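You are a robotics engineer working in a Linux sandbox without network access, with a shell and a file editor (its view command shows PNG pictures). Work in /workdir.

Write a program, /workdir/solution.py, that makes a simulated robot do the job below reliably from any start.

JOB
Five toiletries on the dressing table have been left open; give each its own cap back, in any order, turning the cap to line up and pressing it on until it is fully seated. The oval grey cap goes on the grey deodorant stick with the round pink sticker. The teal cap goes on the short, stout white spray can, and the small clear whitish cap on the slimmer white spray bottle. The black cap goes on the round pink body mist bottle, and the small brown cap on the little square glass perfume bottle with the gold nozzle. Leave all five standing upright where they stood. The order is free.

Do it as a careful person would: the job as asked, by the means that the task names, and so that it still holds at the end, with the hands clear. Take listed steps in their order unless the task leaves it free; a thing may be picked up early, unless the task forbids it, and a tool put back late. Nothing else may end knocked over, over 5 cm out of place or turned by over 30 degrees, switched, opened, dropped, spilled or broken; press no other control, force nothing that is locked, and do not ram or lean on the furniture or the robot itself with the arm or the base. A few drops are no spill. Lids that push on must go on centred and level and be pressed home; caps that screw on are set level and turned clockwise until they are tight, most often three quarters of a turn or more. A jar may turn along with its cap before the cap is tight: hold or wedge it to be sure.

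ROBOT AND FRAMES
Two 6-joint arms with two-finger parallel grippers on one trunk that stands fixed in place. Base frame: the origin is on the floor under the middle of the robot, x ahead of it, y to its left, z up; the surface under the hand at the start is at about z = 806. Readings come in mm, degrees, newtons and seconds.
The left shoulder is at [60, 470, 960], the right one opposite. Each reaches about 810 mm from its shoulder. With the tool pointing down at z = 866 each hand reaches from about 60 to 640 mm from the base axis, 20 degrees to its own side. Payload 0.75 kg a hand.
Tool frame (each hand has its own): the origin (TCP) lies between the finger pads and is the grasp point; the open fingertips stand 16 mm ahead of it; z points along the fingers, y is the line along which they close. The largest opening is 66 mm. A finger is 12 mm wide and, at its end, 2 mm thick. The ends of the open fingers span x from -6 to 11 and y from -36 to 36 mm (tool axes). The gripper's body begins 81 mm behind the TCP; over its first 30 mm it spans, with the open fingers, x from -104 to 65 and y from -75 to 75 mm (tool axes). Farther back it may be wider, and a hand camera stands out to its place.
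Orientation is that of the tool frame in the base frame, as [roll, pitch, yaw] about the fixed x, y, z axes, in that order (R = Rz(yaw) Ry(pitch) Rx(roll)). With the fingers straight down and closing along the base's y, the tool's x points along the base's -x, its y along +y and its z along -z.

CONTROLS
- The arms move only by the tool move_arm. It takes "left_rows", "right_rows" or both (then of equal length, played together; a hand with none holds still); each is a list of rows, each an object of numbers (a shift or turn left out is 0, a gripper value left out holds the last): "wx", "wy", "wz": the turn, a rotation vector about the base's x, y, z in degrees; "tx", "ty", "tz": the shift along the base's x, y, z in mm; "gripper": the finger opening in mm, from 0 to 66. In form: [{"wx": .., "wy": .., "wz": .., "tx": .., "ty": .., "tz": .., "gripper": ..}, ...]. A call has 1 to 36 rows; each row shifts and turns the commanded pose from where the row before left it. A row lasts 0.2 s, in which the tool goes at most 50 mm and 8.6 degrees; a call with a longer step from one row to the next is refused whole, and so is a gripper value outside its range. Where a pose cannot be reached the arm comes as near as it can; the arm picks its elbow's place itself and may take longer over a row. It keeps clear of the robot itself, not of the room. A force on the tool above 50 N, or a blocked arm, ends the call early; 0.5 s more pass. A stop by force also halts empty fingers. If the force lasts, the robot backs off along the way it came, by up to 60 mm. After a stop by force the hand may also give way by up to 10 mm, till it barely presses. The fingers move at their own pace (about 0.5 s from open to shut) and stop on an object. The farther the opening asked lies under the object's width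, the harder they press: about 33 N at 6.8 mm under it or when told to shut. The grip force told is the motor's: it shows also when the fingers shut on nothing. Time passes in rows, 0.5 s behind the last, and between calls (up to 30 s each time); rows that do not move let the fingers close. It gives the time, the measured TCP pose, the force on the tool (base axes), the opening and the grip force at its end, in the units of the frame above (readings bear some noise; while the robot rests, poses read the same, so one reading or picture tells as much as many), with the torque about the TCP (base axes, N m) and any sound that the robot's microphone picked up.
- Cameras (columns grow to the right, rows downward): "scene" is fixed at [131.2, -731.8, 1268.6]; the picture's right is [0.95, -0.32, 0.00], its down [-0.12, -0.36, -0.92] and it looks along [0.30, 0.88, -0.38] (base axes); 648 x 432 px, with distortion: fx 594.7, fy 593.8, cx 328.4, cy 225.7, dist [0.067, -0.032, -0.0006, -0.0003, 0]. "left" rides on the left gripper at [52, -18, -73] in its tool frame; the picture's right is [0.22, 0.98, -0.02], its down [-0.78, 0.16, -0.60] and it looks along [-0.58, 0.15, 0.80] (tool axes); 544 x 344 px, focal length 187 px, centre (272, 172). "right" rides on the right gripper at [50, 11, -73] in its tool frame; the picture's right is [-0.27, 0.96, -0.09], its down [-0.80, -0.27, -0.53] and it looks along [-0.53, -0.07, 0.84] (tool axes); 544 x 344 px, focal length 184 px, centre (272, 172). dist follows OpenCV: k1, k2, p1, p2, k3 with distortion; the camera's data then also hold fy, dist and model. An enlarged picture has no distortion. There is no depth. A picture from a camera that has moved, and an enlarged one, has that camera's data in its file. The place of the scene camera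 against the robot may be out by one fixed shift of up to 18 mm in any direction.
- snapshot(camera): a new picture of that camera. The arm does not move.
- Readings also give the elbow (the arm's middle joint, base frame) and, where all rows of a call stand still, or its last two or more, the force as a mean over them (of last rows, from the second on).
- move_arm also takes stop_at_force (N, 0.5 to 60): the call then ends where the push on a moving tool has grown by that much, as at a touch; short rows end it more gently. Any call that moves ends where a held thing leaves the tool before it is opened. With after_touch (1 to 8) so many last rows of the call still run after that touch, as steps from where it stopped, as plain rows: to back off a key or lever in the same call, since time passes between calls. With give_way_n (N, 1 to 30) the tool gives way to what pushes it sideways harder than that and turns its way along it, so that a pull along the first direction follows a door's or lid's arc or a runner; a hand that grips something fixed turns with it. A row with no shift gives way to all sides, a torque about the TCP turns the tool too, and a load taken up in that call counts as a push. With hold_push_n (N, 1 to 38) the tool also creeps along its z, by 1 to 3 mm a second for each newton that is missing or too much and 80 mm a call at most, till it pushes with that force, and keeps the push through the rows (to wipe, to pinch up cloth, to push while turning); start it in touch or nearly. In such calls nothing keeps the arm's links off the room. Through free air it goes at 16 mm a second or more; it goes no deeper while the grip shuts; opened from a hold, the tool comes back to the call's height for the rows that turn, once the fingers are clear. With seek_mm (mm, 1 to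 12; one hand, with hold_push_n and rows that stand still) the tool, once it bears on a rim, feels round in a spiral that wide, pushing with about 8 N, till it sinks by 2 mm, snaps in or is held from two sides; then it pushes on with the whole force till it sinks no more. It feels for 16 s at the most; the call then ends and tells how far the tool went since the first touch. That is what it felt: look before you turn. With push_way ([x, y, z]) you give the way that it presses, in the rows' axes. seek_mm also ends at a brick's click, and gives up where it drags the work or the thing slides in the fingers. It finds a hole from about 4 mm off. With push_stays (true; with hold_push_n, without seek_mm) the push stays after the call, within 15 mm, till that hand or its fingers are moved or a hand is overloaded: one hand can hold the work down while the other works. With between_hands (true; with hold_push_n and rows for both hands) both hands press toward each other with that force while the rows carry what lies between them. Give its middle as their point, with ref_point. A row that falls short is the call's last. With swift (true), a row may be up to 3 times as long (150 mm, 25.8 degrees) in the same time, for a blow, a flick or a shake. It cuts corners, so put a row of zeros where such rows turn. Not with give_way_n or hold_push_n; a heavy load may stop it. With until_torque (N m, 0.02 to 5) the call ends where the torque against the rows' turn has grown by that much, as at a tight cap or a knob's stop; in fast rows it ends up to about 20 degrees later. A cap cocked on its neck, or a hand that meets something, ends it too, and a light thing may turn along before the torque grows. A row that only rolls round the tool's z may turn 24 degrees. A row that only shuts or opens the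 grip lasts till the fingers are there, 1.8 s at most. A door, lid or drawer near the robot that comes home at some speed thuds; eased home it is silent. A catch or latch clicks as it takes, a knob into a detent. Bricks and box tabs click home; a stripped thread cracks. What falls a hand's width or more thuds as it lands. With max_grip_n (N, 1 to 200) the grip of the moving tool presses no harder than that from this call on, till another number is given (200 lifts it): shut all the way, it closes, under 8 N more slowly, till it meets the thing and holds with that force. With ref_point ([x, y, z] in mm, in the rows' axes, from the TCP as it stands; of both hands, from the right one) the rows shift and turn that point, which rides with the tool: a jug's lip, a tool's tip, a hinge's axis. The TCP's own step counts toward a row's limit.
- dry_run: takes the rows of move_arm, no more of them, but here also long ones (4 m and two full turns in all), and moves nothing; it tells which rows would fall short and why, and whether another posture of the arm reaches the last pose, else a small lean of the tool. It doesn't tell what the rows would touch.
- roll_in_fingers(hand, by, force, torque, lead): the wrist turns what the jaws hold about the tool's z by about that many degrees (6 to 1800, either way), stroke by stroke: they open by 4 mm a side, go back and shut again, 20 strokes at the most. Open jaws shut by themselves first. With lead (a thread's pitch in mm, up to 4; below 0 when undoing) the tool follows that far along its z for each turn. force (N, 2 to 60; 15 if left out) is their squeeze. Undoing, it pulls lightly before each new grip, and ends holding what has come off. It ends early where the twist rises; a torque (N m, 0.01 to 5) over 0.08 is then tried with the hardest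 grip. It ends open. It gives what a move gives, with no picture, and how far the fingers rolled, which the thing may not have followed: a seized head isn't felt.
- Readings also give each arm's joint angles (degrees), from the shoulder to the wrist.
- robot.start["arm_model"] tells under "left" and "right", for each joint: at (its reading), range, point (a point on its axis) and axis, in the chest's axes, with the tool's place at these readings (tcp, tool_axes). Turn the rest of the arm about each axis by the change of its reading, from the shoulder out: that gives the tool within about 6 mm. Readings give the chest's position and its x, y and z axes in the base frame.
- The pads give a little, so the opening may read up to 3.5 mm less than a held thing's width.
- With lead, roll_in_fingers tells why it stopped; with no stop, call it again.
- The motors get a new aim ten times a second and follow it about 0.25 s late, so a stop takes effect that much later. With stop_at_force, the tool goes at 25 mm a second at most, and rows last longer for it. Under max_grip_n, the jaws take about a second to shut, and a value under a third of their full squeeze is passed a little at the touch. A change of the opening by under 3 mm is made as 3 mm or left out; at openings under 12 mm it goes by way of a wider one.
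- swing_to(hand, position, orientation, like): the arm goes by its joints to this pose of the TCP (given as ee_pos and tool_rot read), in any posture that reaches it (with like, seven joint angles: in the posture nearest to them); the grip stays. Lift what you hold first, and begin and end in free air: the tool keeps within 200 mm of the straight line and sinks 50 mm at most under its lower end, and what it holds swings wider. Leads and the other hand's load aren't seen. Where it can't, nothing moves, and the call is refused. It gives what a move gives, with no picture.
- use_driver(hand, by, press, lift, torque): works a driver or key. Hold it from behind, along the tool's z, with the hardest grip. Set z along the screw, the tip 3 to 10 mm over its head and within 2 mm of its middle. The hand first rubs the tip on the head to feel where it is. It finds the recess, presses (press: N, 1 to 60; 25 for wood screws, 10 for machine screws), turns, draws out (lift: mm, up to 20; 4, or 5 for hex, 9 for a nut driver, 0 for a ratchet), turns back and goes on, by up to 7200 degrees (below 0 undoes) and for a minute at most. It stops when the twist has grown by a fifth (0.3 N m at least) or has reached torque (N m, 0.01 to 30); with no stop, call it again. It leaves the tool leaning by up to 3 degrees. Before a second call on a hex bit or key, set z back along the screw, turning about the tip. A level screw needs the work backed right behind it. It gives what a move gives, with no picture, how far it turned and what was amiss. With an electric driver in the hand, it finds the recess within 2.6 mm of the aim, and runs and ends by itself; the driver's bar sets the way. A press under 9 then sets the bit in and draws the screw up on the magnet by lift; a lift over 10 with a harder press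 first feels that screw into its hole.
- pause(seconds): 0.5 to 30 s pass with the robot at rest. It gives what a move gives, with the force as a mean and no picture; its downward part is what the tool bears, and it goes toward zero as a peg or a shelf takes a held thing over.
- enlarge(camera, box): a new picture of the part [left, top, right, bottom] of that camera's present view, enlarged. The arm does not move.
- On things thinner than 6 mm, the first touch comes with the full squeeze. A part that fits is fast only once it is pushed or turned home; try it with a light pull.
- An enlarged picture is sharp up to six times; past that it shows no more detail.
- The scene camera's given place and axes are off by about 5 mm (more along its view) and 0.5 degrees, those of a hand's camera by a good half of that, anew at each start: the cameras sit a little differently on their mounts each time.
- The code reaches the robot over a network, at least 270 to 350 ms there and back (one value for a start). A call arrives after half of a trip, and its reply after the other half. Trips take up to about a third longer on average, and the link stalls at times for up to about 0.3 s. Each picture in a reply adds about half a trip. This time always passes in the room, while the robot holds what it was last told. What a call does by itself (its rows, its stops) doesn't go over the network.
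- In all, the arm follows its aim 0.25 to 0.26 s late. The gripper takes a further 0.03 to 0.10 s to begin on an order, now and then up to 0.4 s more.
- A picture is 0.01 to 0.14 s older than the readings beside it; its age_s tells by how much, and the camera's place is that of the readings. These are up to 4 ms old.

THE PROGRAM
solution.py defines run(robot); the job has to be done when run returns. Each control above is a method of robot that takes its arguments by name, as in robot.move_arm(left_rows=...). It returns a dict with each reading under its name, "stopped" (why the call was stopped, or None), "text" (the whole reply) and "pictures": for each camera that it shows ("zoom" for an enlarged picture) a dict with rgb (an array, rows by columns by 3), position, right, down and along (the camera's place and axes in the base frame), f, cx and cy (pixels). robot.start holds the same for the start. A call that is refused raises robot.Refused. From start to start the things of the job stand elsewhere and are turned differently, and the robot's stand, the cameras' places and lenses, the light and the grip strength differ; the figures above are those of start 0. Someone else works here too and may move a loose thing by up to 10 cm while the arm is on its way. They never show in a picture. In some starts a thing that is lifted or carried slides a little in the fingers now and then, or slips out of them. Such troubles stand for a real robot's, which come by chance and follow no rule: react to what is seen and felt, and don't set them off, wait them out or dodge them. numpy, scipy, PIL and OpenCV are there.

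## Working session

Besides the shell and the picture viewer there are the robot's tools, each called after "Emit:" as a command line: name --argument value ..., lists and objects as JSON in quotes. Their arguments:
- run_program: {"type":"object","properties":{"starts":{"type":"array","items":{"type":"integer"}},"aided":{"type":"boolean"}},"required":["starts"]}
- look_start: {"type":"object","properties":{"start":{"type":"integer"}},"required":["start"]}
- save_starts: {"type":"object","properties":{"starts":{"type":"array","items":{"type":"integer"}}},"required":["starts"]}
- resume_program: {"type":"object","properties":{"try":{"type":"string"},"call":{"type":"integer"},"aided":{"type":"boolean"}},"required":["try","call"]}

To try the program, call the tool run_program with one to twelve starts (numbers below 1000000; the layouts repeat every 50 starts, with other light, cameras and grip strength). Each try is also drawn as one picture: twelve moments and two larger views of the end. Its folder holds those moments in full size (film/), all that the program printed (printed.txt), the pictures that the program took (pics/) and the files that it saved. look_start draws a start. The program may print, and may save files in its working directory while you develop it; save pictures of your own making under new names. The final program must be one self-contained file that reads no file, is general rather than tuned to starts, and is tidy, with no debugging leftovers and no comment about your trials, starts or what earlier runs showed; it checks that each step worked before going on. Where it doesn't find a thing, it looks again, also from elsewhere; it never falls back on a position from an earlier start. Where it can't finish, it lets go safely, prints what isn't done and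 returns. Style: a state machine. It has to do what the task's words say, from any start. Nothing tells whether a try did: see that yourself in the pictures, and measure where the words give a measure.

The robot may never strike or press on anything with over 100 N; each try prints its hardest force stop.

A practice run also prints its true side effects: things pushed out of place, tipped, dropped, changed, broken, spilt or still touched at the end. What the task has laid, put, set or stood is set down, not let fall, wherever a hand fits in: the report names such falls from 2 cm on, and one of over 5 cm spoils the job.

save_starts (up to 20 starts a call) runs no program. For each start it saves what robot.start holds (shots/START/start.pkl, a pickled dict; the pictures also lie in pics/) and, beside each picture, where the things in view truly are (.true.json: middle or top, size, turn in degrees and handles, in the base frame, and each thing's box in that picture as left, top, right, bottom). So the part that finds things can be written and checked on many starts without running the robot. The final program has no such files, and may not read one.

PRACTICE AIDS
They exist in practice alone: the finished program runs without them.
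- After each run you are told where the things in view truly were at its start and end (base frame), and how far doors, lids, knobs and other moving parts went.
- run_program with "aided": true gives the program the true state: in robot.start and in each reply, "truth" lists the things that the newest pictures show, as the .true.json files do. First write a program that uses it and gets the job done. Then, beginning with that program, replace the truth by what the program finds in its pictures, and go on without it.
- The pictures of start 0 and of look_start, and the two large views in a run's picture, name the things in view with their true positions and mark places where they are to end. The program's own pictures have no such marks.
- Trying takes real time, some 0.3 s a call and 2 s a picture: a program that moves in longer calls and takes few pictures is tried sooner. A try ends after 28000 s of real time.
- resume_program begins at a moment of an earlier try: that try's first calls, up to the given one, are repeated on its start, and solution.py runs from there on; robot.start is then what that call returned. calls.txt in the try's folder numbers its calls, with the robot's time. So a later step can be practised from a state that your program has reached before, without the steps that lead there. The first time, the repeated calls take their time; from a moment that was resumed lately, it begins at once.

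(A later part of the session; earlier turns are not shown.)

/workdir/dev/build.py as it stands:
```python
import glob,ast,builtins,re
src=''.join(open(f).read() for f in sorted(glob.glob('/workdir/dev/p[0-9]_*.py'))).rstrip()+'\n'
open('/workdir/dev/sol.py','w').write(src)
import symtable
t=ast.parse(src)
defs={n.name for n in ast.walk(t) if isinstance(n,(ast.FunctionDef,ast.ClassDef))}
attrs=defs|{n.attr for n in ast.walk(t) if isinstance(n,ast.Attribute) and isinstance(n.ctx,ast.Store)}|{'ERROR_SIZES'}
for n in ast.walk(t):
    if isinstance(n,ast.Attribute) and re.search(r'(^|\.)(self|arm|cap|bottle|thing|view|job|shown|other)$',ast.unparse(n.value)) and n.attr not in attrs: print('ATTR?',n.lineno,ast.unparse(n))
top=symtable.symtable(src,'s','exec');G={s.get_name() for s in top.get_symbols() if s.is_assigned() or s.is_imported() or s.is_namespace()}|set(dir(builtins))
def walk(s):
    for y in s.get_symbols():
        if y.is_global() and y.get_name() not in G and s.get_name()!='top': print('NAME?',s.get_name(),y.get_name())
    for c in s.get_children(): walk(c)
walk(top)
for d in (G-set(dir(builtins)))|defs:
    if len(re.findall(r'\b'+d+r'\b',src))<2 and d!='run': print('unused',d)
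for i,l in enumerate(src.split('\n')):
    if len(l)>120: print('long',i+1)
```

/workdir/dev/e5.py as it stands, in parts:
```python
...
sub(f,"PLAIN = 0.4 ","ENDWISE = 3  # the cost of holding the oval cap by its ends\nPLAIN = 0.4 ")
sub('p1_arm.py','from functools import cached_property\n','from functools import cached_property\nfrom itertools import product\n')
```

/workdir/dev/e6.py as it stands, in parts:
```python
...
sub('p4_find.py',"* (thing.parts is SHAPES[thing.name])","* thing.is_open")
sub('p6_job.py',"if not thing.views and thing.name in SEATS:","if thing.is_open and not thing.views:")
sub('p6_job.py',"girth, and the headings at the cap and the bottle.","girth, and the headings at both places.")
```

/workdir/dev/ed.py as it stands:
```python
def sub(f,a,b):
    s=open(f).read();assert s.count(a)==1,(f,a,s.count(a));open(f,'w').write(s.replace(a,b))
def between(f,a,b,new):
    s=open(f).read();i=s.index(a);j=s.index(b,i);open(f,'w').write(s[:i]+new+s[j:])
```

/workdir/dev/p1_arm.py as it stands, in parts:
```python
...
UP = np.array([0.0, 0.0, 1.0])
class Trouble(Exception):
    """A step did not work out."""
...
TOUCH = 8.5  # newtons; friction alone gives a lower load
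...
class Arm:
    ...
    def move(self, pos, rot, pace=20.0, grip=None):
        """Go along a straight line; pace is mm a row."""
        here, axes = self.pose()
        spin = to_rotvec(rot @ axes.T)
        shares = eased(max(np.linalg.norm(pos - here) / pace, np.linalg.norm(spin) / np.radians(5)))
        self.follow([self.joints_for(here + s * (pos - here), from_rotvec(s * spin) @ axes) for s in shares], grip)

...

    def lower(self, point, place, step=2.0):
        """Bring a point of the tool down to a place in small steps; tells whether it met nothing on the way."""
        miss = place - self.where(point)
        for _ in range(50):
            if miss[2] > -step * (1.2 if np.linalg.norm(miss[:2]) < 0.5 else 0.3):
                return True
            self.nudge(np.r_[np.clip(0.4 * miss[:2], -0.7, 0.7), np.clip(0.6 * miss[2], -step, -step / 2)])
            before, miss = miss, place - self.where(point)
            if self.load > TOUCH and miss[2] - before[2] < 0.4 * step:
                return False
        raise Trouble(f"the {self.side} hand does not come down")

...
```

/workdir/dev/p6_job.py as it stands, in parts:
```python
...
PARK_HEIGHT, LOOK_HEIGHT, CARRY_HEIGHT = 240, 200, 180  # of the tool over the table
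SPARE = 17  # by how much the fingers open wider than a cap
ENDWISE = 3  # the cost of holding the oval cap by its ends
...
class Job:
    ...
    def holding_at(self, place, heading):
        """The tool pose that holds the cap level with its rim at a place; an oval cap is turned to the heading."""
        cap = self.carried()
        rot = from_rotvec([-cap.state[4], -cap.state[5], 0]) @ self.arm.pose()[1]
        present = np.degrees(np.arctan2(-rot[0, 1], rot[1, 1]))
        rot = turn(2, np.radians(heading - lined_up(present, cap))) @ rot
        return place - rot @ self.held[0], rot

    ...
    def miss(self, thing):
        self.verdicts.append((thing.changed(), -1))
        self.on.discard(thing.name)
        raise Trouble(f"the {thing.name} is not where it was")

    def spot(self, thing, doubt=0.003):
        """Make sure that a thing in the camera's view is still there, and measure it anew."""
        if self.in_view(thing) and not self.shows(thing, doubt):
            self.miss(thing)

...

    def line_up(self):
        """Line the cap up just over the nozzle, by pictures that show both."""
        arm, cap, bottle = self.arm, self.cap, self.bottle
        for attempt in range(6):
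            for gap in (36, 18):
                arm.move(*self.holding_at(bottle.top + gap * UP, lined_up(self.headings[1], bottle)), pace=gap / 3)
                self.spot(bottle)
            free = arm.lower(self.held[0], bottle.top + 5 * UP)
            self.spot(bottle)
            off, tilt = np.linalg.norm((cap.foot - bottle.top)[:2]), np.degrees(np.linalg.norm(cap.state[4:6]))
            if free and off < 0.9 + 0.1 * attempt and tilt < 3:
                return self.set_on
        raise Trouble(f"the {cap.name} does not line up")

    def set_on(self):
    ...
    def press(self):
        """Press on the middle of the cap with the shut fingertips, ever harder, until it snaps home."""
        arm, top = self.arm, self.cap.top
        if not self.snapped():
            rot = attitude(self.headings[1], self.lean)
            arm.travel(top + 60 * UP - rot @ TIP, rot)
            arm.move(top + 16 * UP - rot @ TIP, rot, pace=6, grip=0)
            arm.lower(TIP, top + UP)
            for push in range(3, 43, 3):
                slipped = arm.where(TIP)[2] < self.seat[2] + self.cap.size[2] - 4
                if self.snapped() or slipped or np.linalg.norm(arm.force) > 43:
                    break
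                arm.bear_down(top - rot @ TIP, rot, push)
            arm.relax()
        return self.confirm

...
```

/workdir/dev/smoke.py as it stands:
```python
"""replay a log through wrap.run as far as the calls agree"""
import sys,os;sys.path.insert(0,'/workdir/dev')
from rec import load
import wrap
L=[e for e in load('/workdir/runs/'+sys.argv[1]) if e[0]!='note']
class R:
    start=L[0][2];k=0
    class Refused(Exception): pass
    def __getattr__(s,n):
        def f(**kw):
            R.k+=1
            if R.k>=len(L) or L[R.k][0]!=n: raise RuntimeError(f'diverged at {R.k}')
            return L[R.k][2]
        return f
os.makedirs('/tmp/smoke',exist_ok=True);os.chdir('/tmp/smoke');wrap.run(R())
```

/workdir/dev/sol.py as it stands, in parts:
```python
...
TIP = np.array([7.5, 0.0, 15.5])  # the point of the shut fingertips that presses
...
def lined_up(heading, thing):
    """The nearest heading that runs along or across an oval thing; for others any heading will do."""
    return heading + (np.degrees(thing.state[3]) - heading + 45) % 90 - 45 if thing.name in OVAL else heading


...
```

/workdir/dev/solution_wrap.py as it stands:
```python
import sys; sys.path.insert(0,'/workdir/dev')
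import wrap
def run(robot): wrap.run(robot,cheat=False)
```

```bash
cd /workdir/dev; cat > e7.py <<'E'
from ed import *
f='p1_arm.py'
between(f,'    def lower(','        miss = place','''    def lower(self, point, place, stray=np.inf, step=2.0):
        """Bring a point of the tool down to a place in small steps; False if it meets something or strays sideways."""
''')
sub(f,"            if self.load > TOUCH and miss[2] - before[2] < 0.4 * step:","            if np.linalg.norm(miss[:2]) > stray or self.load > TOUCH and miss[2] - before[2] < 0.4 * step:")
f='p6_job.py'
between(f,'    def line_up(','        raise Trouble(f"the {cap.name} does not line up")','''    def line_up(self):
        """Line the cap up by pictures that show it with the bottle, and slip its rim over the nozzle."""
        arm, cap, bottle = self.arm, self.cap, self.bottle
        for attempt in range(8):
            for gap in (36, 18):
                arm.move(*self.holding_at(bottle.top + gap * UP, lined_up(self.headings[1], bottle)), pace=gap / 3)
                self.spot(bottle)
            free = arm.lower(self.held[0], bottle.top + 5 * UP)
            self.spot(bottle)
            off, tilt = np.linalg.norm((cap.foot - bottle.top)[:2]), np.degrees(np.linalg.norm(cap.state[4:6]))
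            slack = SLACK[cap.name] + 0.1 * attempt
            if free and off < slack and tilt < 3 and arm.lower(self.held[0], bottle.top - 3.5 * UP, slack + 0.5):
                return self.set_on
''')
sub(f,"SPARE = 17 ",'''SLACK = {"brown cap": 0.9, "clear cap": 1.1, "black cap": 1.8, "teal cap": 1.5, "oval cap": 1.4}  # in lining up
SPARE = 17 ''')
sub(f,"arm.lower(TIP, top + UP)","arm.lower(TIP, top + 3 * UP)")
E
python3 e7.py; python3 build.py; cp solution_wrap.py ../solution.py; python3 smoke.py 024_start1028;  grep -v "^ *File\|^    " /tmp/smoke/out.txt | cut -c1-130 | tail -3; sed -n 1,40p brief.py
```

```text
CRASH
done 0 
Traceback (most recent call last):
RuntimeError: diverged at 94

import sys,glob,re
for p in sorted(sum((glob.glob(f'/workdir/runs/{a}*') for a in sys.argv[1:]),[])):
    print(p[14:]);line='';st='';last='';sh={}
    for l in open(p+'/out.txt'):
        m=re.match(r'#(\d+) ([A-Z_]+) cpu\d+ ?(.*)',l)
        if m:
            st=m[2]
            if st in('CHOOSE','RECOVER') and line: print(' ',line,last);line=last=''
            if st=='LINE_UP': lu=int(m[1])
            if st=='SET_ON': line+=f' lu{int(m[1])-lu}'
            if st=='MEASURE': w=m[3].split();line=f'#{m[1]} {w[0]} {w[2][0]} lean{w[3]}'
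            if st in('RECOVER','SCAN') and int(m[1])>40: print('  #'+m[1],st)
        elif 'RESTED' in l: line+=' rest'+l.split()[3]+' off%.1f'%sum(float(x)**2 for x in re.search(r'\[(.*?)\]',l)[1].split())**.5
        elif 'HEARD' in l: line+=f' {st.lower()}:{l.split()[2]}'
        elif ' bear ' in l: last=re.sub(r' +',' ',l[l.index('bear'):].strip())
        elif re.search('Trouble|TRUTH|Error|Not done',l) and not('TRUTH' in l and ' cap ' in l and st=='PRESS'): print('   ',l.strip()[:150])
```

Emit:
run_program --starts '[33,34,2001,3003,4011,5025]'

```text
start 33: the program ran to its end; ended at 917 s after 526 calls; force stops 0; side effects: none; picture: runs/025_start33/film.png
truly, at the start (base frame, mm): deodorant stick middle [423.0, 304.0, 761.0], turned 107.0 degrees; dry shampoo can middle [441.0, 69.0, 756.0], turned -24.0 degrees; small face mist middle [450.0, 9.0, 759.0], turned 90.0 degrees; pink body mist middle [416.0, -119.0, 761.0], turned 73.0 degrees; square perfume bottle middle [426.0, -214.0, 753.0], turned -122.0 degrees; round perfume bottle cap middle [576.0, 263.0, 919.0], turned -90.0 degrees; green mousse can cap middle [581.0, 138.0, 902.0], turned -151.0 degrees; drop-shaped perfume bottle spray button middle [592.0, 322.0, 898.0], slid to -0.0 (shut 0.0, open 4.0); drop-shaped perfume bottle cap middle [592.0, 322.0, 899.0], turned -88.0 degrees; round perfume bottle middle [576.0, 263.0, 860.0], turned -90.0 degrees; lilac liner brush middle [536.0, 283.0, 813.0], turned -170.0 degrees; travel atomiser cap middle [578.0, 369.0, 888.0], turned -83.0 degrees; tall perfume bottle cap middle [606.0, 376.0, 944.0], turned -77.0 degrees; red-capped perfume bottle cap middle [627.0, 219.0, 891.0], turned -96.0 degrees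; orange shimmer spray cap middle [659.0, 297.0, 943.0], turned -90.0 degrees; drop-shaped perfume bottle middle [592.0, 322.0, 850.0], turned -88.0 degrees
truly, at the end (base frame, mm): deodorant stick middle [423.0, 303.0, 761.0], turned 106.0 degrees; dry shampoo can middle [441.0, 69.0, 756.0], turned -24.0 degrees; small face mist middle [450.0, 9.0, 759.0], turned 90.0 degrees; pink body mist middle [417.0, -118.0, 761.0], turned 73.0 degrees; square perfume bottle middle [428.0, -212.0, 753.0], turned -122.0 degrees; square perfume bottle cap middle [428.0, -212.0, 794.0], turned -88.0 degrees; deodorant stick cap middle [423.0, 303.0, 797.0], turned -72.0 degrees; speaker power button middle [439.0, 455.0, 756.0], slid to -0.0 (shut 0.0, open 1.0); speaker play button middle [443.0, 429.0, 756.0], slid to -0.0 (shut 0.0, open 1.0); charging cable plug middle [345.0, -417.0, 722.0], turned 111.0 degrees; pink body mist cap middle [417.0, -118.0, 810.0], turned -113.0 degrees; no smoking sign middle [414.0, -379.0, 719.0], turned -91.0 degrees; white charging cable middle [389.0, -434.0, 722.0]; portable radio speaker middle [463.0, 445.0, 736.0], turned -82.0 degrees; charging cable plug middle [402.0, -456.0, 723.0], turned -98.0 degrees; no entry sign middle [436.0, -409.0, 720.0], turned -93.0 degrees
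truly, parts that move: drop-shaped perfume bottle spray button slides from 0 (shut) to 4 (open) mm: -0 at the start, -0 to -0 on the way, -0 at the end; pink body mist spray button slides from 0 (shut) to 4 (open) mm: -0 at the start, -0 to -0 on the way, -0 at the end; small face mist spray button slides from 0 (shut) to 4 (open) mm: -0 at the start, -0 to -0 on the way, -0 at the end; square perfume bottle spray button slides from 0 (shut) to 4 (open) mm: -0 at the start, -0 to 1.8 on the way, -0 at the end; dry shampoo can spray button slides from 0 (shut) to 4 (open) mm: -0 at the start, -0 to -0 on the way, -0 at the end; deodorant spray button slides from 0 (shut) to 3 (open) mm: -0 at the start, -0 to -0 on the way, -0 at the end; curler handle turns from 0 (shut) to 15 (open) degrees: -0 at the start, -0 to -0 on the way, -0 at the end; speaker play button slides from 0 (shut) to 1 (open) mm: -0 at the start, -0 to -0 on the way, -0 at the end
done 5

start 34: the program ran to its end; ended at 806 s after 458 calls; force stops 0; side effects: none; picture: runs/025_start34/film.png
truly, at the start (base frame, mm): deodorant stick middle [511.0, 353.0, 847.0], turned 167.0 degrees; dry shampoo can middle [427.0, 169.0, 843.0], turned 124.0 degrees; small face mist middle [504.0, 105.0, 846.0], turned -128.0 degrees; pink body mist middle [491.0, -125.0, 848.0], turned 125.0 degrees; square perfume bottle middle [512.0, -288.0, 838.0], turned -20.0 degrees; pink body mist spray button middle [491.0, -125.0, 907.0], slid to -0.0 (shut 0.0, open 4.0); pink body mist cap middle [372.0, -73.0, 816.0], turned -86.0 degrees; square perfume bottle cap middle [372.0, -172.0, 815.0], turned -87.0 degrees; dry shampoo can spray button middle [427.0, 169.0, 896.0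], slid to -0.0 (shut 0.0, open 4.0); small face mist cap middle [384.0, 37.0, 815.0], turned -106.0 degrees; square perfume bottle spray button middle [512.0, -288.0, 887.0], slid to -0.0 (shut 0.0, open 4.0); dry shampoo can cap middle [363.0, 160.0, 817.0], turned -112.0 degrees; small face mist spray button middle [504.0, 105.0, 903.0], slid to -0.0 (shut 0.0, open 4.0); roll-on cap middle [626.0, -115.0, 887.0], turned -132.0 degrees; deodorant stick cap middle [355.0, 246.0, 816.0], turned -71.0 degrees; roll-on deodorant middle [626.0, -115.0, 848.0], turned -132.0 degrees
truly, at the end (base frame, mm): deodorant stick middle [512.0, 353.0, 847.0], turned 167.0 degrees; dry shampoo can middle [428.0, 169.0, 843.0], turned 123.0 degrees; small face mist middle [503.0, 105.0, 846.0], turned -128.0 degrees; pink body mist middle [492.0, -125.0, 848.0], turned 125.0 degrees; square perfume bottle middle [513.0, -287.0, 838.0], turned -20.0 degrees; square perfume bottle cap middle [513.0, -287.0, 885.0], turned -109.0 degrees; deodorant stick cap middle [512.0, 353.0, 888.0], turned -13.0 degrees; speaker play button middle [508.0, 468.0, 842.0], slid to -0.0 (shut 0.0, open 2.0); speaker power button middle [504.0, 497.0, 842.0], slid to -0.0 (shut 0.0, open 2.0); charging cable plug middle [370.0, -486.0, 804.0], turned 106.0 degrees; pink body mist cap middle [492.0, -125.0, 906.0], turned -99.0 degrees; dry shampoo can cap middle [428.0, 169.0, 897.0], turned -136.0 degrees; no smoking sign middle [449.0, -446.0, 800.0], turned -92.0 degrees; white charging cable middle [416.0, -493.0, 803.0]; portable radio speaker middle [532.0, 486.0, 820.0], turned -83.0 degrees; no entry sign middle [473.0, -481.0, 801.0], turned -94.0 degrees
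truly, parts that move: pink body mist spray button slides from 0 (shut) to 4 (open) mm: -0 at the start, -0 to -0 on the way, -0 at the end; dry shampoo can spray button slides from 0 (shut) to 4 (open) mm: -0 at the start, -0 to -0 on the way, -0 at the end; square perfume bottle spray button slides from 0 (shut) to 4 (open) mm: -0 at the start, -0 to -0 on the way, -0 at the end; small face mist spray button slides from 0 (shut) to 4 (open) mm: -0 at the start, -0 to -0 on the way, -0 at the end; curler handle turns from 0 (shut) to 15 (open) degrees: -0 at the start, -0 to -0 on the way, -0 at the end; speaker play button slides from 0 (shut) to 2 (open) mm: -0 at the start, -0 to -0 on the way, -0 at the end; speaker power button slides from 0 (shut) to 2 (open) mm: -0 at the start, -0 to -0 on the way, -0 at the end; drop-shaped perfume bottle spray button slides from 0 (shut) to 4 (open) mm: -0 at the start, -0 to -0 on the way, -0 at the end
done 5

start 2001: the program ran to its end; ended at 923 s after 509 calls; force stops 0; side effects: none; picture: runs/025_start2001/film.png
truly, at the start (base frame, mm): deodorant stick middle [543.0, 176.0, 774.0], turned -144.0 degrees; dry shampoo can middle [513.0, 247.0, 770.0], turned -177.0 degrees; small face mist middle [446.0, 23.0, 774.0], turned 30.0 degrees; pink body mist middle [436.0, -55.0, 776.0], turned -124.0 degrees; square perfume bottle middle [349.0, -191.0, 762.0], turned 43.0 degrees; pink body mist spray button middle [436.0, -55.0, 832.0], slid to -0.0 (shut 0.0, open 4.0); dry shampoo can spray button middle [513.0, 247.0, 820.0], slid to -0.0 (shut 0.0, open 4.0); square perfume bottle spray button middle [349.0, -191.0, 803.0], slid to -0.0 (shut 0.0, open 4.0); round perfume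 bottle cap middle [621.0, 279.0, 927.0], turned -90.0 degrees; green mousse can cap middle [624.0, 154.0, 930.0], turned -126.0 degrees; small face mist spray button middle [446.0, 23.0, 828.0], slid to -0.0 (shut 0.0, open 4.0); deodorant stick cap middle [355.0, 262.0, 745.0], turned -113.0 degrees; dry shampoo can cap middle [371.0, 167.0, 746.0], turned -134.0 degrees; pink body mist cap middle [372.0, -48.0, 745.0], turned -26.0 degrees; lilac liner brush middle [580.0, 299.0, 826.0], turned -170.0 degrees; square perfume bottle cap middle [368.0, -123.0, 742.0], turned -134.0 degrees
truly, at the end (base frame, mm): deodorant stick middle [544.0, 174.0, 774.0], turned -141.0 degrees; dry shampoo can middle [512.0, 246.0, 770.0], turned -177.0 degrees; small face mist middle [446.0, 23.0, 774.0], turned 30.0 degrees; pink body mist middle [436.0, -55.0, 776.0], turned -124.0 degrees; square perfume bottle middle [349.0, -191.0, 762.0], turned 43.0 degrees; square perfume bottle cap middle [349.0, -191.0, 802.0], turned -175.0 degrees; charging cable plug middle [379.0, -416.0, 733.0], turned 109.0 degrees; white charging cable middle [417.0, -432.0, 732.0]; no smoking sign middle [450.0, -378.0, 729.0], turned -91.0 degrees; charging cable plug middle [437.0, -457.0, 734.0], turned -99.0 degrees; dry shampoo can cap middle [512.0, 246.0, 821.0], turned -100.0 degrees; portable radio speaker middle [507.0, 466.0, 747.0], turned -82.0 degrees; dry shampoo can spray button middle [512.0, 246.0, 820.0], slid to -0.0 (shut 0.0, open 4.0); no entry sign middle [472.0, -409.0, 731.0], turned -93.0 degrees; mascara cap middle [584.0, -324.0, 805.0], turned -136.0 degrees; pink body mist cap middle [436.0, -55.0, 831.0], turned 25.0 degrees
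truly, parts that move: pink body mist spray button slides from 0 (shut) to 4 (open) mm: -0 at the start, -0 to -0 on the way, -0 at the end; dry shampoo can spray button slides from 0 (shut) to 4 (open) mm: -0 at the start, -0 to -0 on the way, -0 at the end; square perfume bottle spray button slides from 0 (shut) to 4 (open) mm: -0 at the start, -0 to -0 on the way, -0 at the end; small face mist spray button slides from 0 (shut) to 4 (open) mm: -0 at the start, -0 to -0 on the way, -0 at the end; peach perfume bottle spray button slides from 0 (shut) to 4 (open) mm: -0 at the start, -0 to -0 on the way, -0 at the end; deodorant spray button slides from 0 (shut) to 3 (open) mm: -0 at the start, -0 to -0 on the way, -0 at the end; curler handle turns from 0 (shut) to 15 (open) degrees: -0 at the start, -0 to -0 on the way, -0 at the end; drop-shaped perfume bottle spray button slides from 0 (shut) to 4 (open) mm: -0 at the start, -0 to -0 on the way, -0 at the end
done 5

start 3003: the program ran to its end; ended at 765 s after 411 calls; force stops 0; side effects: none; picture: runs/025_start3003/film.png
truly, at the start (base frame, mm): deodorant stick middle [497.0, 382.0, 836.0], turned 171.0 degrees; dry shampoo can middle [456.0, 221.0, 829.0], turned -44.0 degrees; small face mist middle [548.0, 19.0, 834.0], turned 108.0 degrees; pink body mist middle [491.0, -6.0, 836.0], turned -124.0 degrees; square perfume bottle middle [475.0, -68.0, 824.0], turned -96.0 degrees; dry shampoo can spray button middle [456.0, 221.0, 880.0], slid to -0.0 (shut 0.0, open 4.0); square perfume bottle spray button middle [475.0, -68.0, 870.0], slid to -0.0 (shut 0.0, open 4.0); pink body mist spray button middle [491.0, -6.0, 893.0], slid to -0.0 (shut 0.0, open 4.0); dry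 shampoo can cap middle [356.0, 209.0, 805.0], turned -134.0 degrees; square perfume bottle cap middle [388.0, -87.0, 802.0], turned -129.0 degrees; deodorant stick cap middle [344.0, 292.0, 804.0], turned -84.0 degrees; pink body mist cap middle [379.0, 2.0, 804.0], turned -116.0 degrees; small face mist cap middle [374.0, 98.0, 803.0], turned -123.0 degrees; green mousse can cap middle [609.0, 204.0, 991.0], turned -135.0 degrees; small face mist spray button middle [548.0, 19.0, 889.0], slid to -0.0 (shut 0.0, open 4.0); round perfume bottle cap middle [603.0, 329.0, 1004.0], turned -88.0 degrees
truly, at the end (base frame, mm): deodorant stick middle [498.0, 382.0, 836.0], turned 171.0 degrees; dry shampoo can middle [456.0, 221.0, 829.0], turned -44.0 degrees; small face mist middle [548.0, 19.0, 834.0], turned 108.0 degrees; pink body mist middle [491.0, -6.0, 836.0], turned -124.0 degrees; square perfume bottle middle [474.0, -69.0, 824.0], turned -96.0 degrees; deodorant stick cap middle [498.0, 382.0, 876.0], turned -10.0 degrees; charging cable plug middle [392.0, -374.0, 792.0], turned 111.0 degrees; speaker play button middle [461.0, 494.0, 829.0], slid to -0.0 (shut 0.0, open 2.0); speaker power button middle [456.0, 521.0, 829.0], slid to -0.0 (shut 0.0, open 2.0); dry shampoo can cap middle [456.0, 221.0, 881.0], turned -135.0 degrees; white charging cable middle [431.0, -388.0, 791.0]; portable radio speaker middle [481.0, 511.0, 808.0], turned -80.0 degrees; no smoking sign middle [461.0, -333.0, 788.0], turned -89.0 degrees; charging cable plug middle [452.0, -413.0, 793.0], turned -96.0 degrees; lilac liner brush middle [562.0, 348.0, 892.0], turned -168.0 degrees; travel atomiser cap middle [601.0, 438.0, 972.0], turned -81.0 degrees
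truly, parts that move: dry shampoo can spray button slides from 0 (shut) to 4 (open) mm: -0 at the start, -0 to -0 on the way, -0 at the end; square perfume bottle spray button slides from 0 (shut) to 4 (open) mm: -0 at the start, -0 to -0 on the way, -0 at the end; pink body mist spray button slides from 0 (shut) to 4 (open) mm: -0 at the start, -0 to -0 on the way, -0 at the end; small face mist spray button slides from 0 (shut) to 4 (open) mm: -0 at the start, -0 to -0 on the way, -0 at the end; drop-shaped perfume bottle spray button slides from 0 (shut) to 4 (open) mm: -0 at the start, -0 to -0 on the way, -0 at the end; peach perfume bottle spray button slides from 0 (shut) to 4 (open) mm: -0 at the start, -0 to -0 on the way, -0 at the end; curler handle turns from 0 (shut) to 15 (open) degrees: -0 at the start, -0 to -0 on the way, -0 at the end; speaker play button slides from 0 (shut) to 2 (open) mm: -0 at the start, -0 to -0 on the way, -0 at the end
done 5

start 4011: the program ran to its end; ended at 728 s after 419 calls; force stops 0; side effects: none; picture: runs/025_start4011/film.png
truly, at the start (base frame, mm): deodorant stick middle [445.0, 316.0, 926.0], turned 62.0 degrees; dry shampoo can middle [567.0, -6.0, 919.0], turned 132.0 degrees; small face mist middle [516.0, -164.0, 923.0], turned 171.0 degrees; pink body mist middle [498.0, -253.0, 925.0], turned 28.0 degrees; square perfume bottle middle [387.0, -264.0, 911.0], turned -109.0 degrees; square perfume bottle spray button middle [387.0, -264.0, 960.0], slid to -0.0 (shut 0.0, open 5.0); pink body mist cap middle [339.0, -125.0, 890.0], turned -154.0 degrees; square perfume bottle cap middle [325.0, -232.0, 888.0], turned -94.0 degrees; dry shampoo can cap middle [375.0,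 94.0, 891.0], turned -131.0 degrees; small face mist cap middle [347.0, -2.0, 889.0], turned -54.0 degrees; small face mist spray button middle [516.0, -164.0, 983.0], slid to -0.0 (shut 0.0, open 5.0); pink body mist spray button middle [498.0, -253.0, 988.0], slid to -0.0 (shut 0.0, open 5.0); deodorant stick cap middle [381.0, 199.0, 891.0], turned -97.0 degrees; roll-on cap middle [598.0, -195.0, 966.0], turned -151.0 degrees; dry shampoo can spray button middle [567.0, -6.0, 975.0], slid to -0.0 (shut 0.0, open 5.0); roll-on deodorant middle [598.0, -195.0, 924.0], turned -151.0 degrees
truly, at the end (base frame, mm): deodorant stick middle [445.0, 316.0, 926.0], turned 62.0 degrees; dry shampoo can middle [567.0, -6.0, 919.0], turned 132.0 degrees; small face mist middle [516.0, -164.0, 923.0], turned 171.0 degrees; pink body mist middle [498.0, -254.0, 925.0], turned 28.0 degrees; square perfume bottle middle [389.0, -263.0, 911.0], turned -109.0 degrees; square perfume bottle cap middle [389.0, -263.0, 958.0], turned -56.0 degrees; deodorant stick cap middle [445.0, 316.0, 972.0], turned 64.0 degrees; pink body mist cap middle [498.0, -254.0, 987.0], turned -178.0 degrees; mascara cap middle [511.0, -478.0, 956.0], turned -147.0 degrees; small face mist cap middle [516.0, -164.0, 980.0], turned -88.0 degrees; no smoking sign middle [353.0, -510.0, 873.0], turned -102.0 degrees; charging cable plug middle [268.0, -538.0, 877.0], turned 101.0 degrees; setting spray cap middle [593.0, -383.0, 1125.0], turned -119.0 degrees; setting spray middle [593.0, -383.0, 1050.0], turned -119.0 degrees; speaker power button middle [560.0, 419.0, 918.0], slid to -0.0 (shut 0.0, open 2.0); speaker play button middle [558.0, 389.0, 918.0], slid to -0.0 (shut 0.0, open 2.0)
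truly, parts that move: square perfume bottle spray button slides from 0 (shut) to 5 (open) mm: -0 at the start, -0 to -0 on the way, -0 at the end; small face mist spray button slides from 0 (shut) to 5 (open) mm: -0 at the start, -0 to -0 on the way, -0 at the end; pink body mist spray button slides from 0 (shut) to 5 (open) mm: -0 at the start, -0 to -0 on the way, -0 at the end; dry shampoo can spray button slides from 0 (shut) to 5 (open) mm: -0 at the start, -0 to -0 on the way, -0 at the end; speaker play button slides from 0 (shut) to 2 (open) mm: -0 at the start, -0 to -0 on the way, -0 at the end; speaker power button slides from 0 (shut) to 2 (open) mm: -0 at the start, -0 to -0 on the way, -0 at the end; deodorant spray button slides from 0 (shut) to 3 (open) mm: -0 at the start, -0 to -0 on the way, -0 at the end; curler handle turns from 0 (shut) to 15 (open) degrees: -0 at the start, -0 to -0 on the way, -0 at the end
done 5

start 5025: the program ran to its end; ended at 825 s after 470 calls; force stops 0; side effects: none; picture: runs/025_start5025/film.png
truly, at the start (base frame, mm): deodorant stick middle [589.0, 290.0, 867.0], turned -159.0 degrees; dry shampoo can middle [618.0, 192.0, 862.0], turned 33.0 degrees; small face mist middle [594.0, -24.0, 867.0], turned -99.0 degrees; pink body mist middle [467.0, -105.0, 869.0], turned 87.0 degrees; square perfume bottle middle [430.0, -241.0, 855.0], turned 126.0 degrees; pink body mist spray button middle [467.0, -105.0, 930.0], slid to -0.0 (shut 0.0, open 4.0); pink body mist cap middle [377.0, -109.0, 835.0], turned -123.0 degrees; square perfume bottle spray button middle [430.0, -241.0, 901.0], slid to -0.0 (shut 0.0, open 4.0); small face mist cap middle [380.0, -19.0, 833.0],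 turned -72.0 degrees; square perfume bottle cap middle [355.0, -227.0, 832.0], turned -96.0 degrees; dry shampoo can cap middle [391.0, 96.0, 836.0], turned -78.0 degrees; small face mist spray button middle [594.0, -24.0, 926.0], slid to -0.0 (shut 0.0, open 4.0); roll-on cap middle [617.0, -205.0, 902.0], turned -119.0 degrees; deodorant stick cap middle [408.0, 192.0, 835.0], turned -71.0 degrees; roll-on deodorant middle [617.0, -205.0, 865.0], turned -119.0 degrees; wide table drawer middle [484.0, -73.0, 724.0], slid to -0.0 (shut 0.0, open 301.0)
truly, at the end (base frame, mm): deodorant stick middle [589.0, 290.0, 867.0], turned -159.0 degrees; dry shampoo can middle [618.0, 192.0, 862.0], turned 32.0 degrees; small face mist middle [594.0, -24.0, 867.0], turned -99.0 degrees; pink body mist middle [468.0, -103.0, 869.0], turned 87.0 degrees; square perfume bottle middle [433.0, -239.0, 855.0], turned 126.0 degrees; square perfume bottle cap middle [433.0, -239.0, 900.0], turned -92.0 degrees; pink body mist cap middle [468.0, -103.0, 930.0], turned -130.0 degrees; charging cable plug middle [304.0, -542.0, 822.0], turned 102.0 degrees; no smoking sign middle [389.0, -513.0, 818.0], turned -101.0 degrees; mascara cap middle [547.0, -480.0, 900.0], turned -146.0 degrees; white charging cable middle [342.0, -571.0, 821.0]; no entry sign middle [407.0, -552.0, 819.0], turned -103.0 degrees; setting spray cap middle [634.0, -384.0, 1049.0], turned -139.0 degrees; deodorant stick cap middle [589.0, 290.0, 910.0], turned 21.0 degrees; charging cable plug middle [359.0, -598.0, 823.0], turned -109.0 degrees; silver mascara middle [547.0, -480.0, 867.0], turned -146.0 degrees
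truly, parts that move: pink body mist spray button slides from 0 (shut) to 4 (open) mm: -0 at the start, -0 to -0 on the way, -0 at the end; square perfume bottle spray button slides from 0 (shut) to 4 (open) mm: -0 at the start, -0 to -0 on the way, -0 at the end; small face mist spray button slides from 0 (shut) to 4 (open) mm: -0 at the start, -0 to -0 on the way, -0 at the end; wide table drawer slides from 0 (shut) to 301 (open) mm: -0 at the start, -0 to -0 on the way, -0 at the end; dry shampoo can spray button slides from 0 (shut) to 4 (open) mm: -0 at the start, -0 to -0 on the way, -0 at the end; speaker play button slides from 0 (shut) to 2 (open) mm: -0 at the start, -0 to -0 on the way, -0 at the end; speaker power button slides from 0 (shut) to 2 (open) mm: -0 at the start, -0 to -0 on the way, -0 at the end; drop-shaped perfume bottle spray button slides from 0 (shut) to 4 (open) mm: -0 at the start, -0 to -0 on the way, -0 at the end
done 5
```

```bash
cd /workdir/dev; cp sol.py sol_025.py; cat > b.sh <<'E'
#!/bin/bash
python3 /workdir/dev/brief.py "$@" | sed 's/press:snap //;s/ e\[.*//' | grep -v "RECOVER\|SCAN" | awk '/^0[0-9][0-9]_/{printf "\n%s:",$0;next}{gsub(/^ +/,"");printf " %s |",$0}' | sed 's/TRUTH//g;s/\.0//g'; echo
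E
chmod +x b.sh; ./b.sh 025
```

```text
025_start2001: #73 oval l lean20 lu32 rest1.6 off2.8 bear 6 | #159 teal l lean5 lu15 rest0.9 off1.2 bear 6 | #225 clear l lean10 lu37 rest1 off0.7 bear 3 | #317 black r lean15 lu37 rest2.5 off0.5 bear 3 | #403 brown l lean40 lu55 rest6 off2.7 bear 6 |
025_start3003: #73 oval l lean20 lu17 rest2.3 off0.3 bear 9 | #141 clear l lean35 lu19 rest-2.3 off1.4 bear 3 | #213 black r lean25 lu15 rest3 off0.2 bear 3 | #276 brown r lean15 lu15 rest0.7 off0.8 bear 6 | #346 teal l lean10 lu16 rest2.6 off0.3 bear 3 |
025_start33: #73 oval l lean5 lu15 rest2 off0.8 bear 24 | #144 clear r lean20 lu46 rest9 off1.2 bear 6 | #237 teal l lean10 lu15 rest1.5 off0.5 bear 12 | #304 brown r lean10 lu96 rest7.5 off0.5 bear 27 | #456 black r lean15 lu15 rest1.5 off2.1 bear 12 |
025_start34: #73 oval l lean15 lu15 rest1.9 off0.4 bear 18 | #145 brown r lean10 lu15 rest2.9 off0.4 bear 21 | #217 clear l lean15 lu29 rest2.4 off0.1 bear 21 | #308 black r lean15 lu16 rest1.7 off0.4 bear 24 | #386 teal l lean20 lu16 rest2.1 off0.4 bear 18 |
025_start4011: #73 oval l lean5 lu16 rest3 off0.3 bear 12 | #150 teal l lean50 lu12 rest1.9 off0.3 bear 3 | #218 clear r lean15 lu16 rest8.5 off0.8 bear 3 | #285 black r lean15 lu19 rest2.7 off0.5 bear 6 | #356 brown r lean15 lu16 rest7.9 off0.7 bear 6 |
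025_start5025: #73 oval l lean10 lu15 rest2.7 off0.4 bear 24 | #149 teal l lean25 lu28 rest2 off0.2 bear 18 | #233 clear r lean45 lu21 rest1.4 off0.2 bear 24 | #326 black r lean15 lu17 rest2 off1.3 bear 24 | #400 brown r lean15 lu16 rest8 off2.5 bear 21 |
```

```bash
cd /workdir; ls dev; wc -l dev/p*.py dev/sol.py; ls runs | tail -20
```

```text
__pycache__
b.sh
brief.py
build.py
chain.py
e1.py
e2.py
e3.py
e4.py
e5.py
e6.py
e7.py
ed.py
fit0.py
fs.py
jt.py
kin.py
lay.py
m.png
m_bla.png
m_bro.png
m_cle.png
m_left.png
m_ova.png
m_right.png
m_scene.png
m_tea.png
mont.py
mv.py
nud.py
o1.txt
o2.txt
off.py
p1_arm.py
p2_view.py
p3_things.py
p4_find.py
p5_plan.py
p6_job.py
rec.py
refine.py
rel.py
sc.py
seg.sh
sfm0.py
show.py
show2.py
simple.py
smoke.py
sol.py
sol_021.py
sol_023.py
sol_024.py
sol_025.py
solution_wrap.py
stiff.py
stiff2.py
stiff3.py
stiff4.py
summ.py
t1.py
t10.py
t11.py
t12.py
t13.py
t14.py
t15.py
t16.py
t17.py
t18.py
t19.py
t2.py
t20.py
t21.py
t22.py
t23.py
t24.py
t3.py
t4.py
t5.py
t6.py
t7.py
t8.py
t9.py
tr.py
truth11.pkl
truth2.pkl
truth20.pkl
truth25.pkl
truth4.pkl
truth9.pkl
tt.py
v1.py
v2.py
v3.py
wrap.py
xp.py
yaw.py
   277 dev/p1_arm.py
   211 dev/p2_view.py
   183 dev/p3_things.py
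   111 dev/p4_find.py
    64 dev/p5_plan.py
   412 dev/p6_job.py
  1258 dev/sol.py
  2516 total
023_start21
023_start22
023_start6
024_start1018
024_start1023
024_start1024
024_start1026
024_start1027
024_start1028
024_start1029
024_start1030
024_start1031
024_start1032
025_start2001
025_start3003
025_start33
025_start34
025_start4011
025_start5025
scans
```

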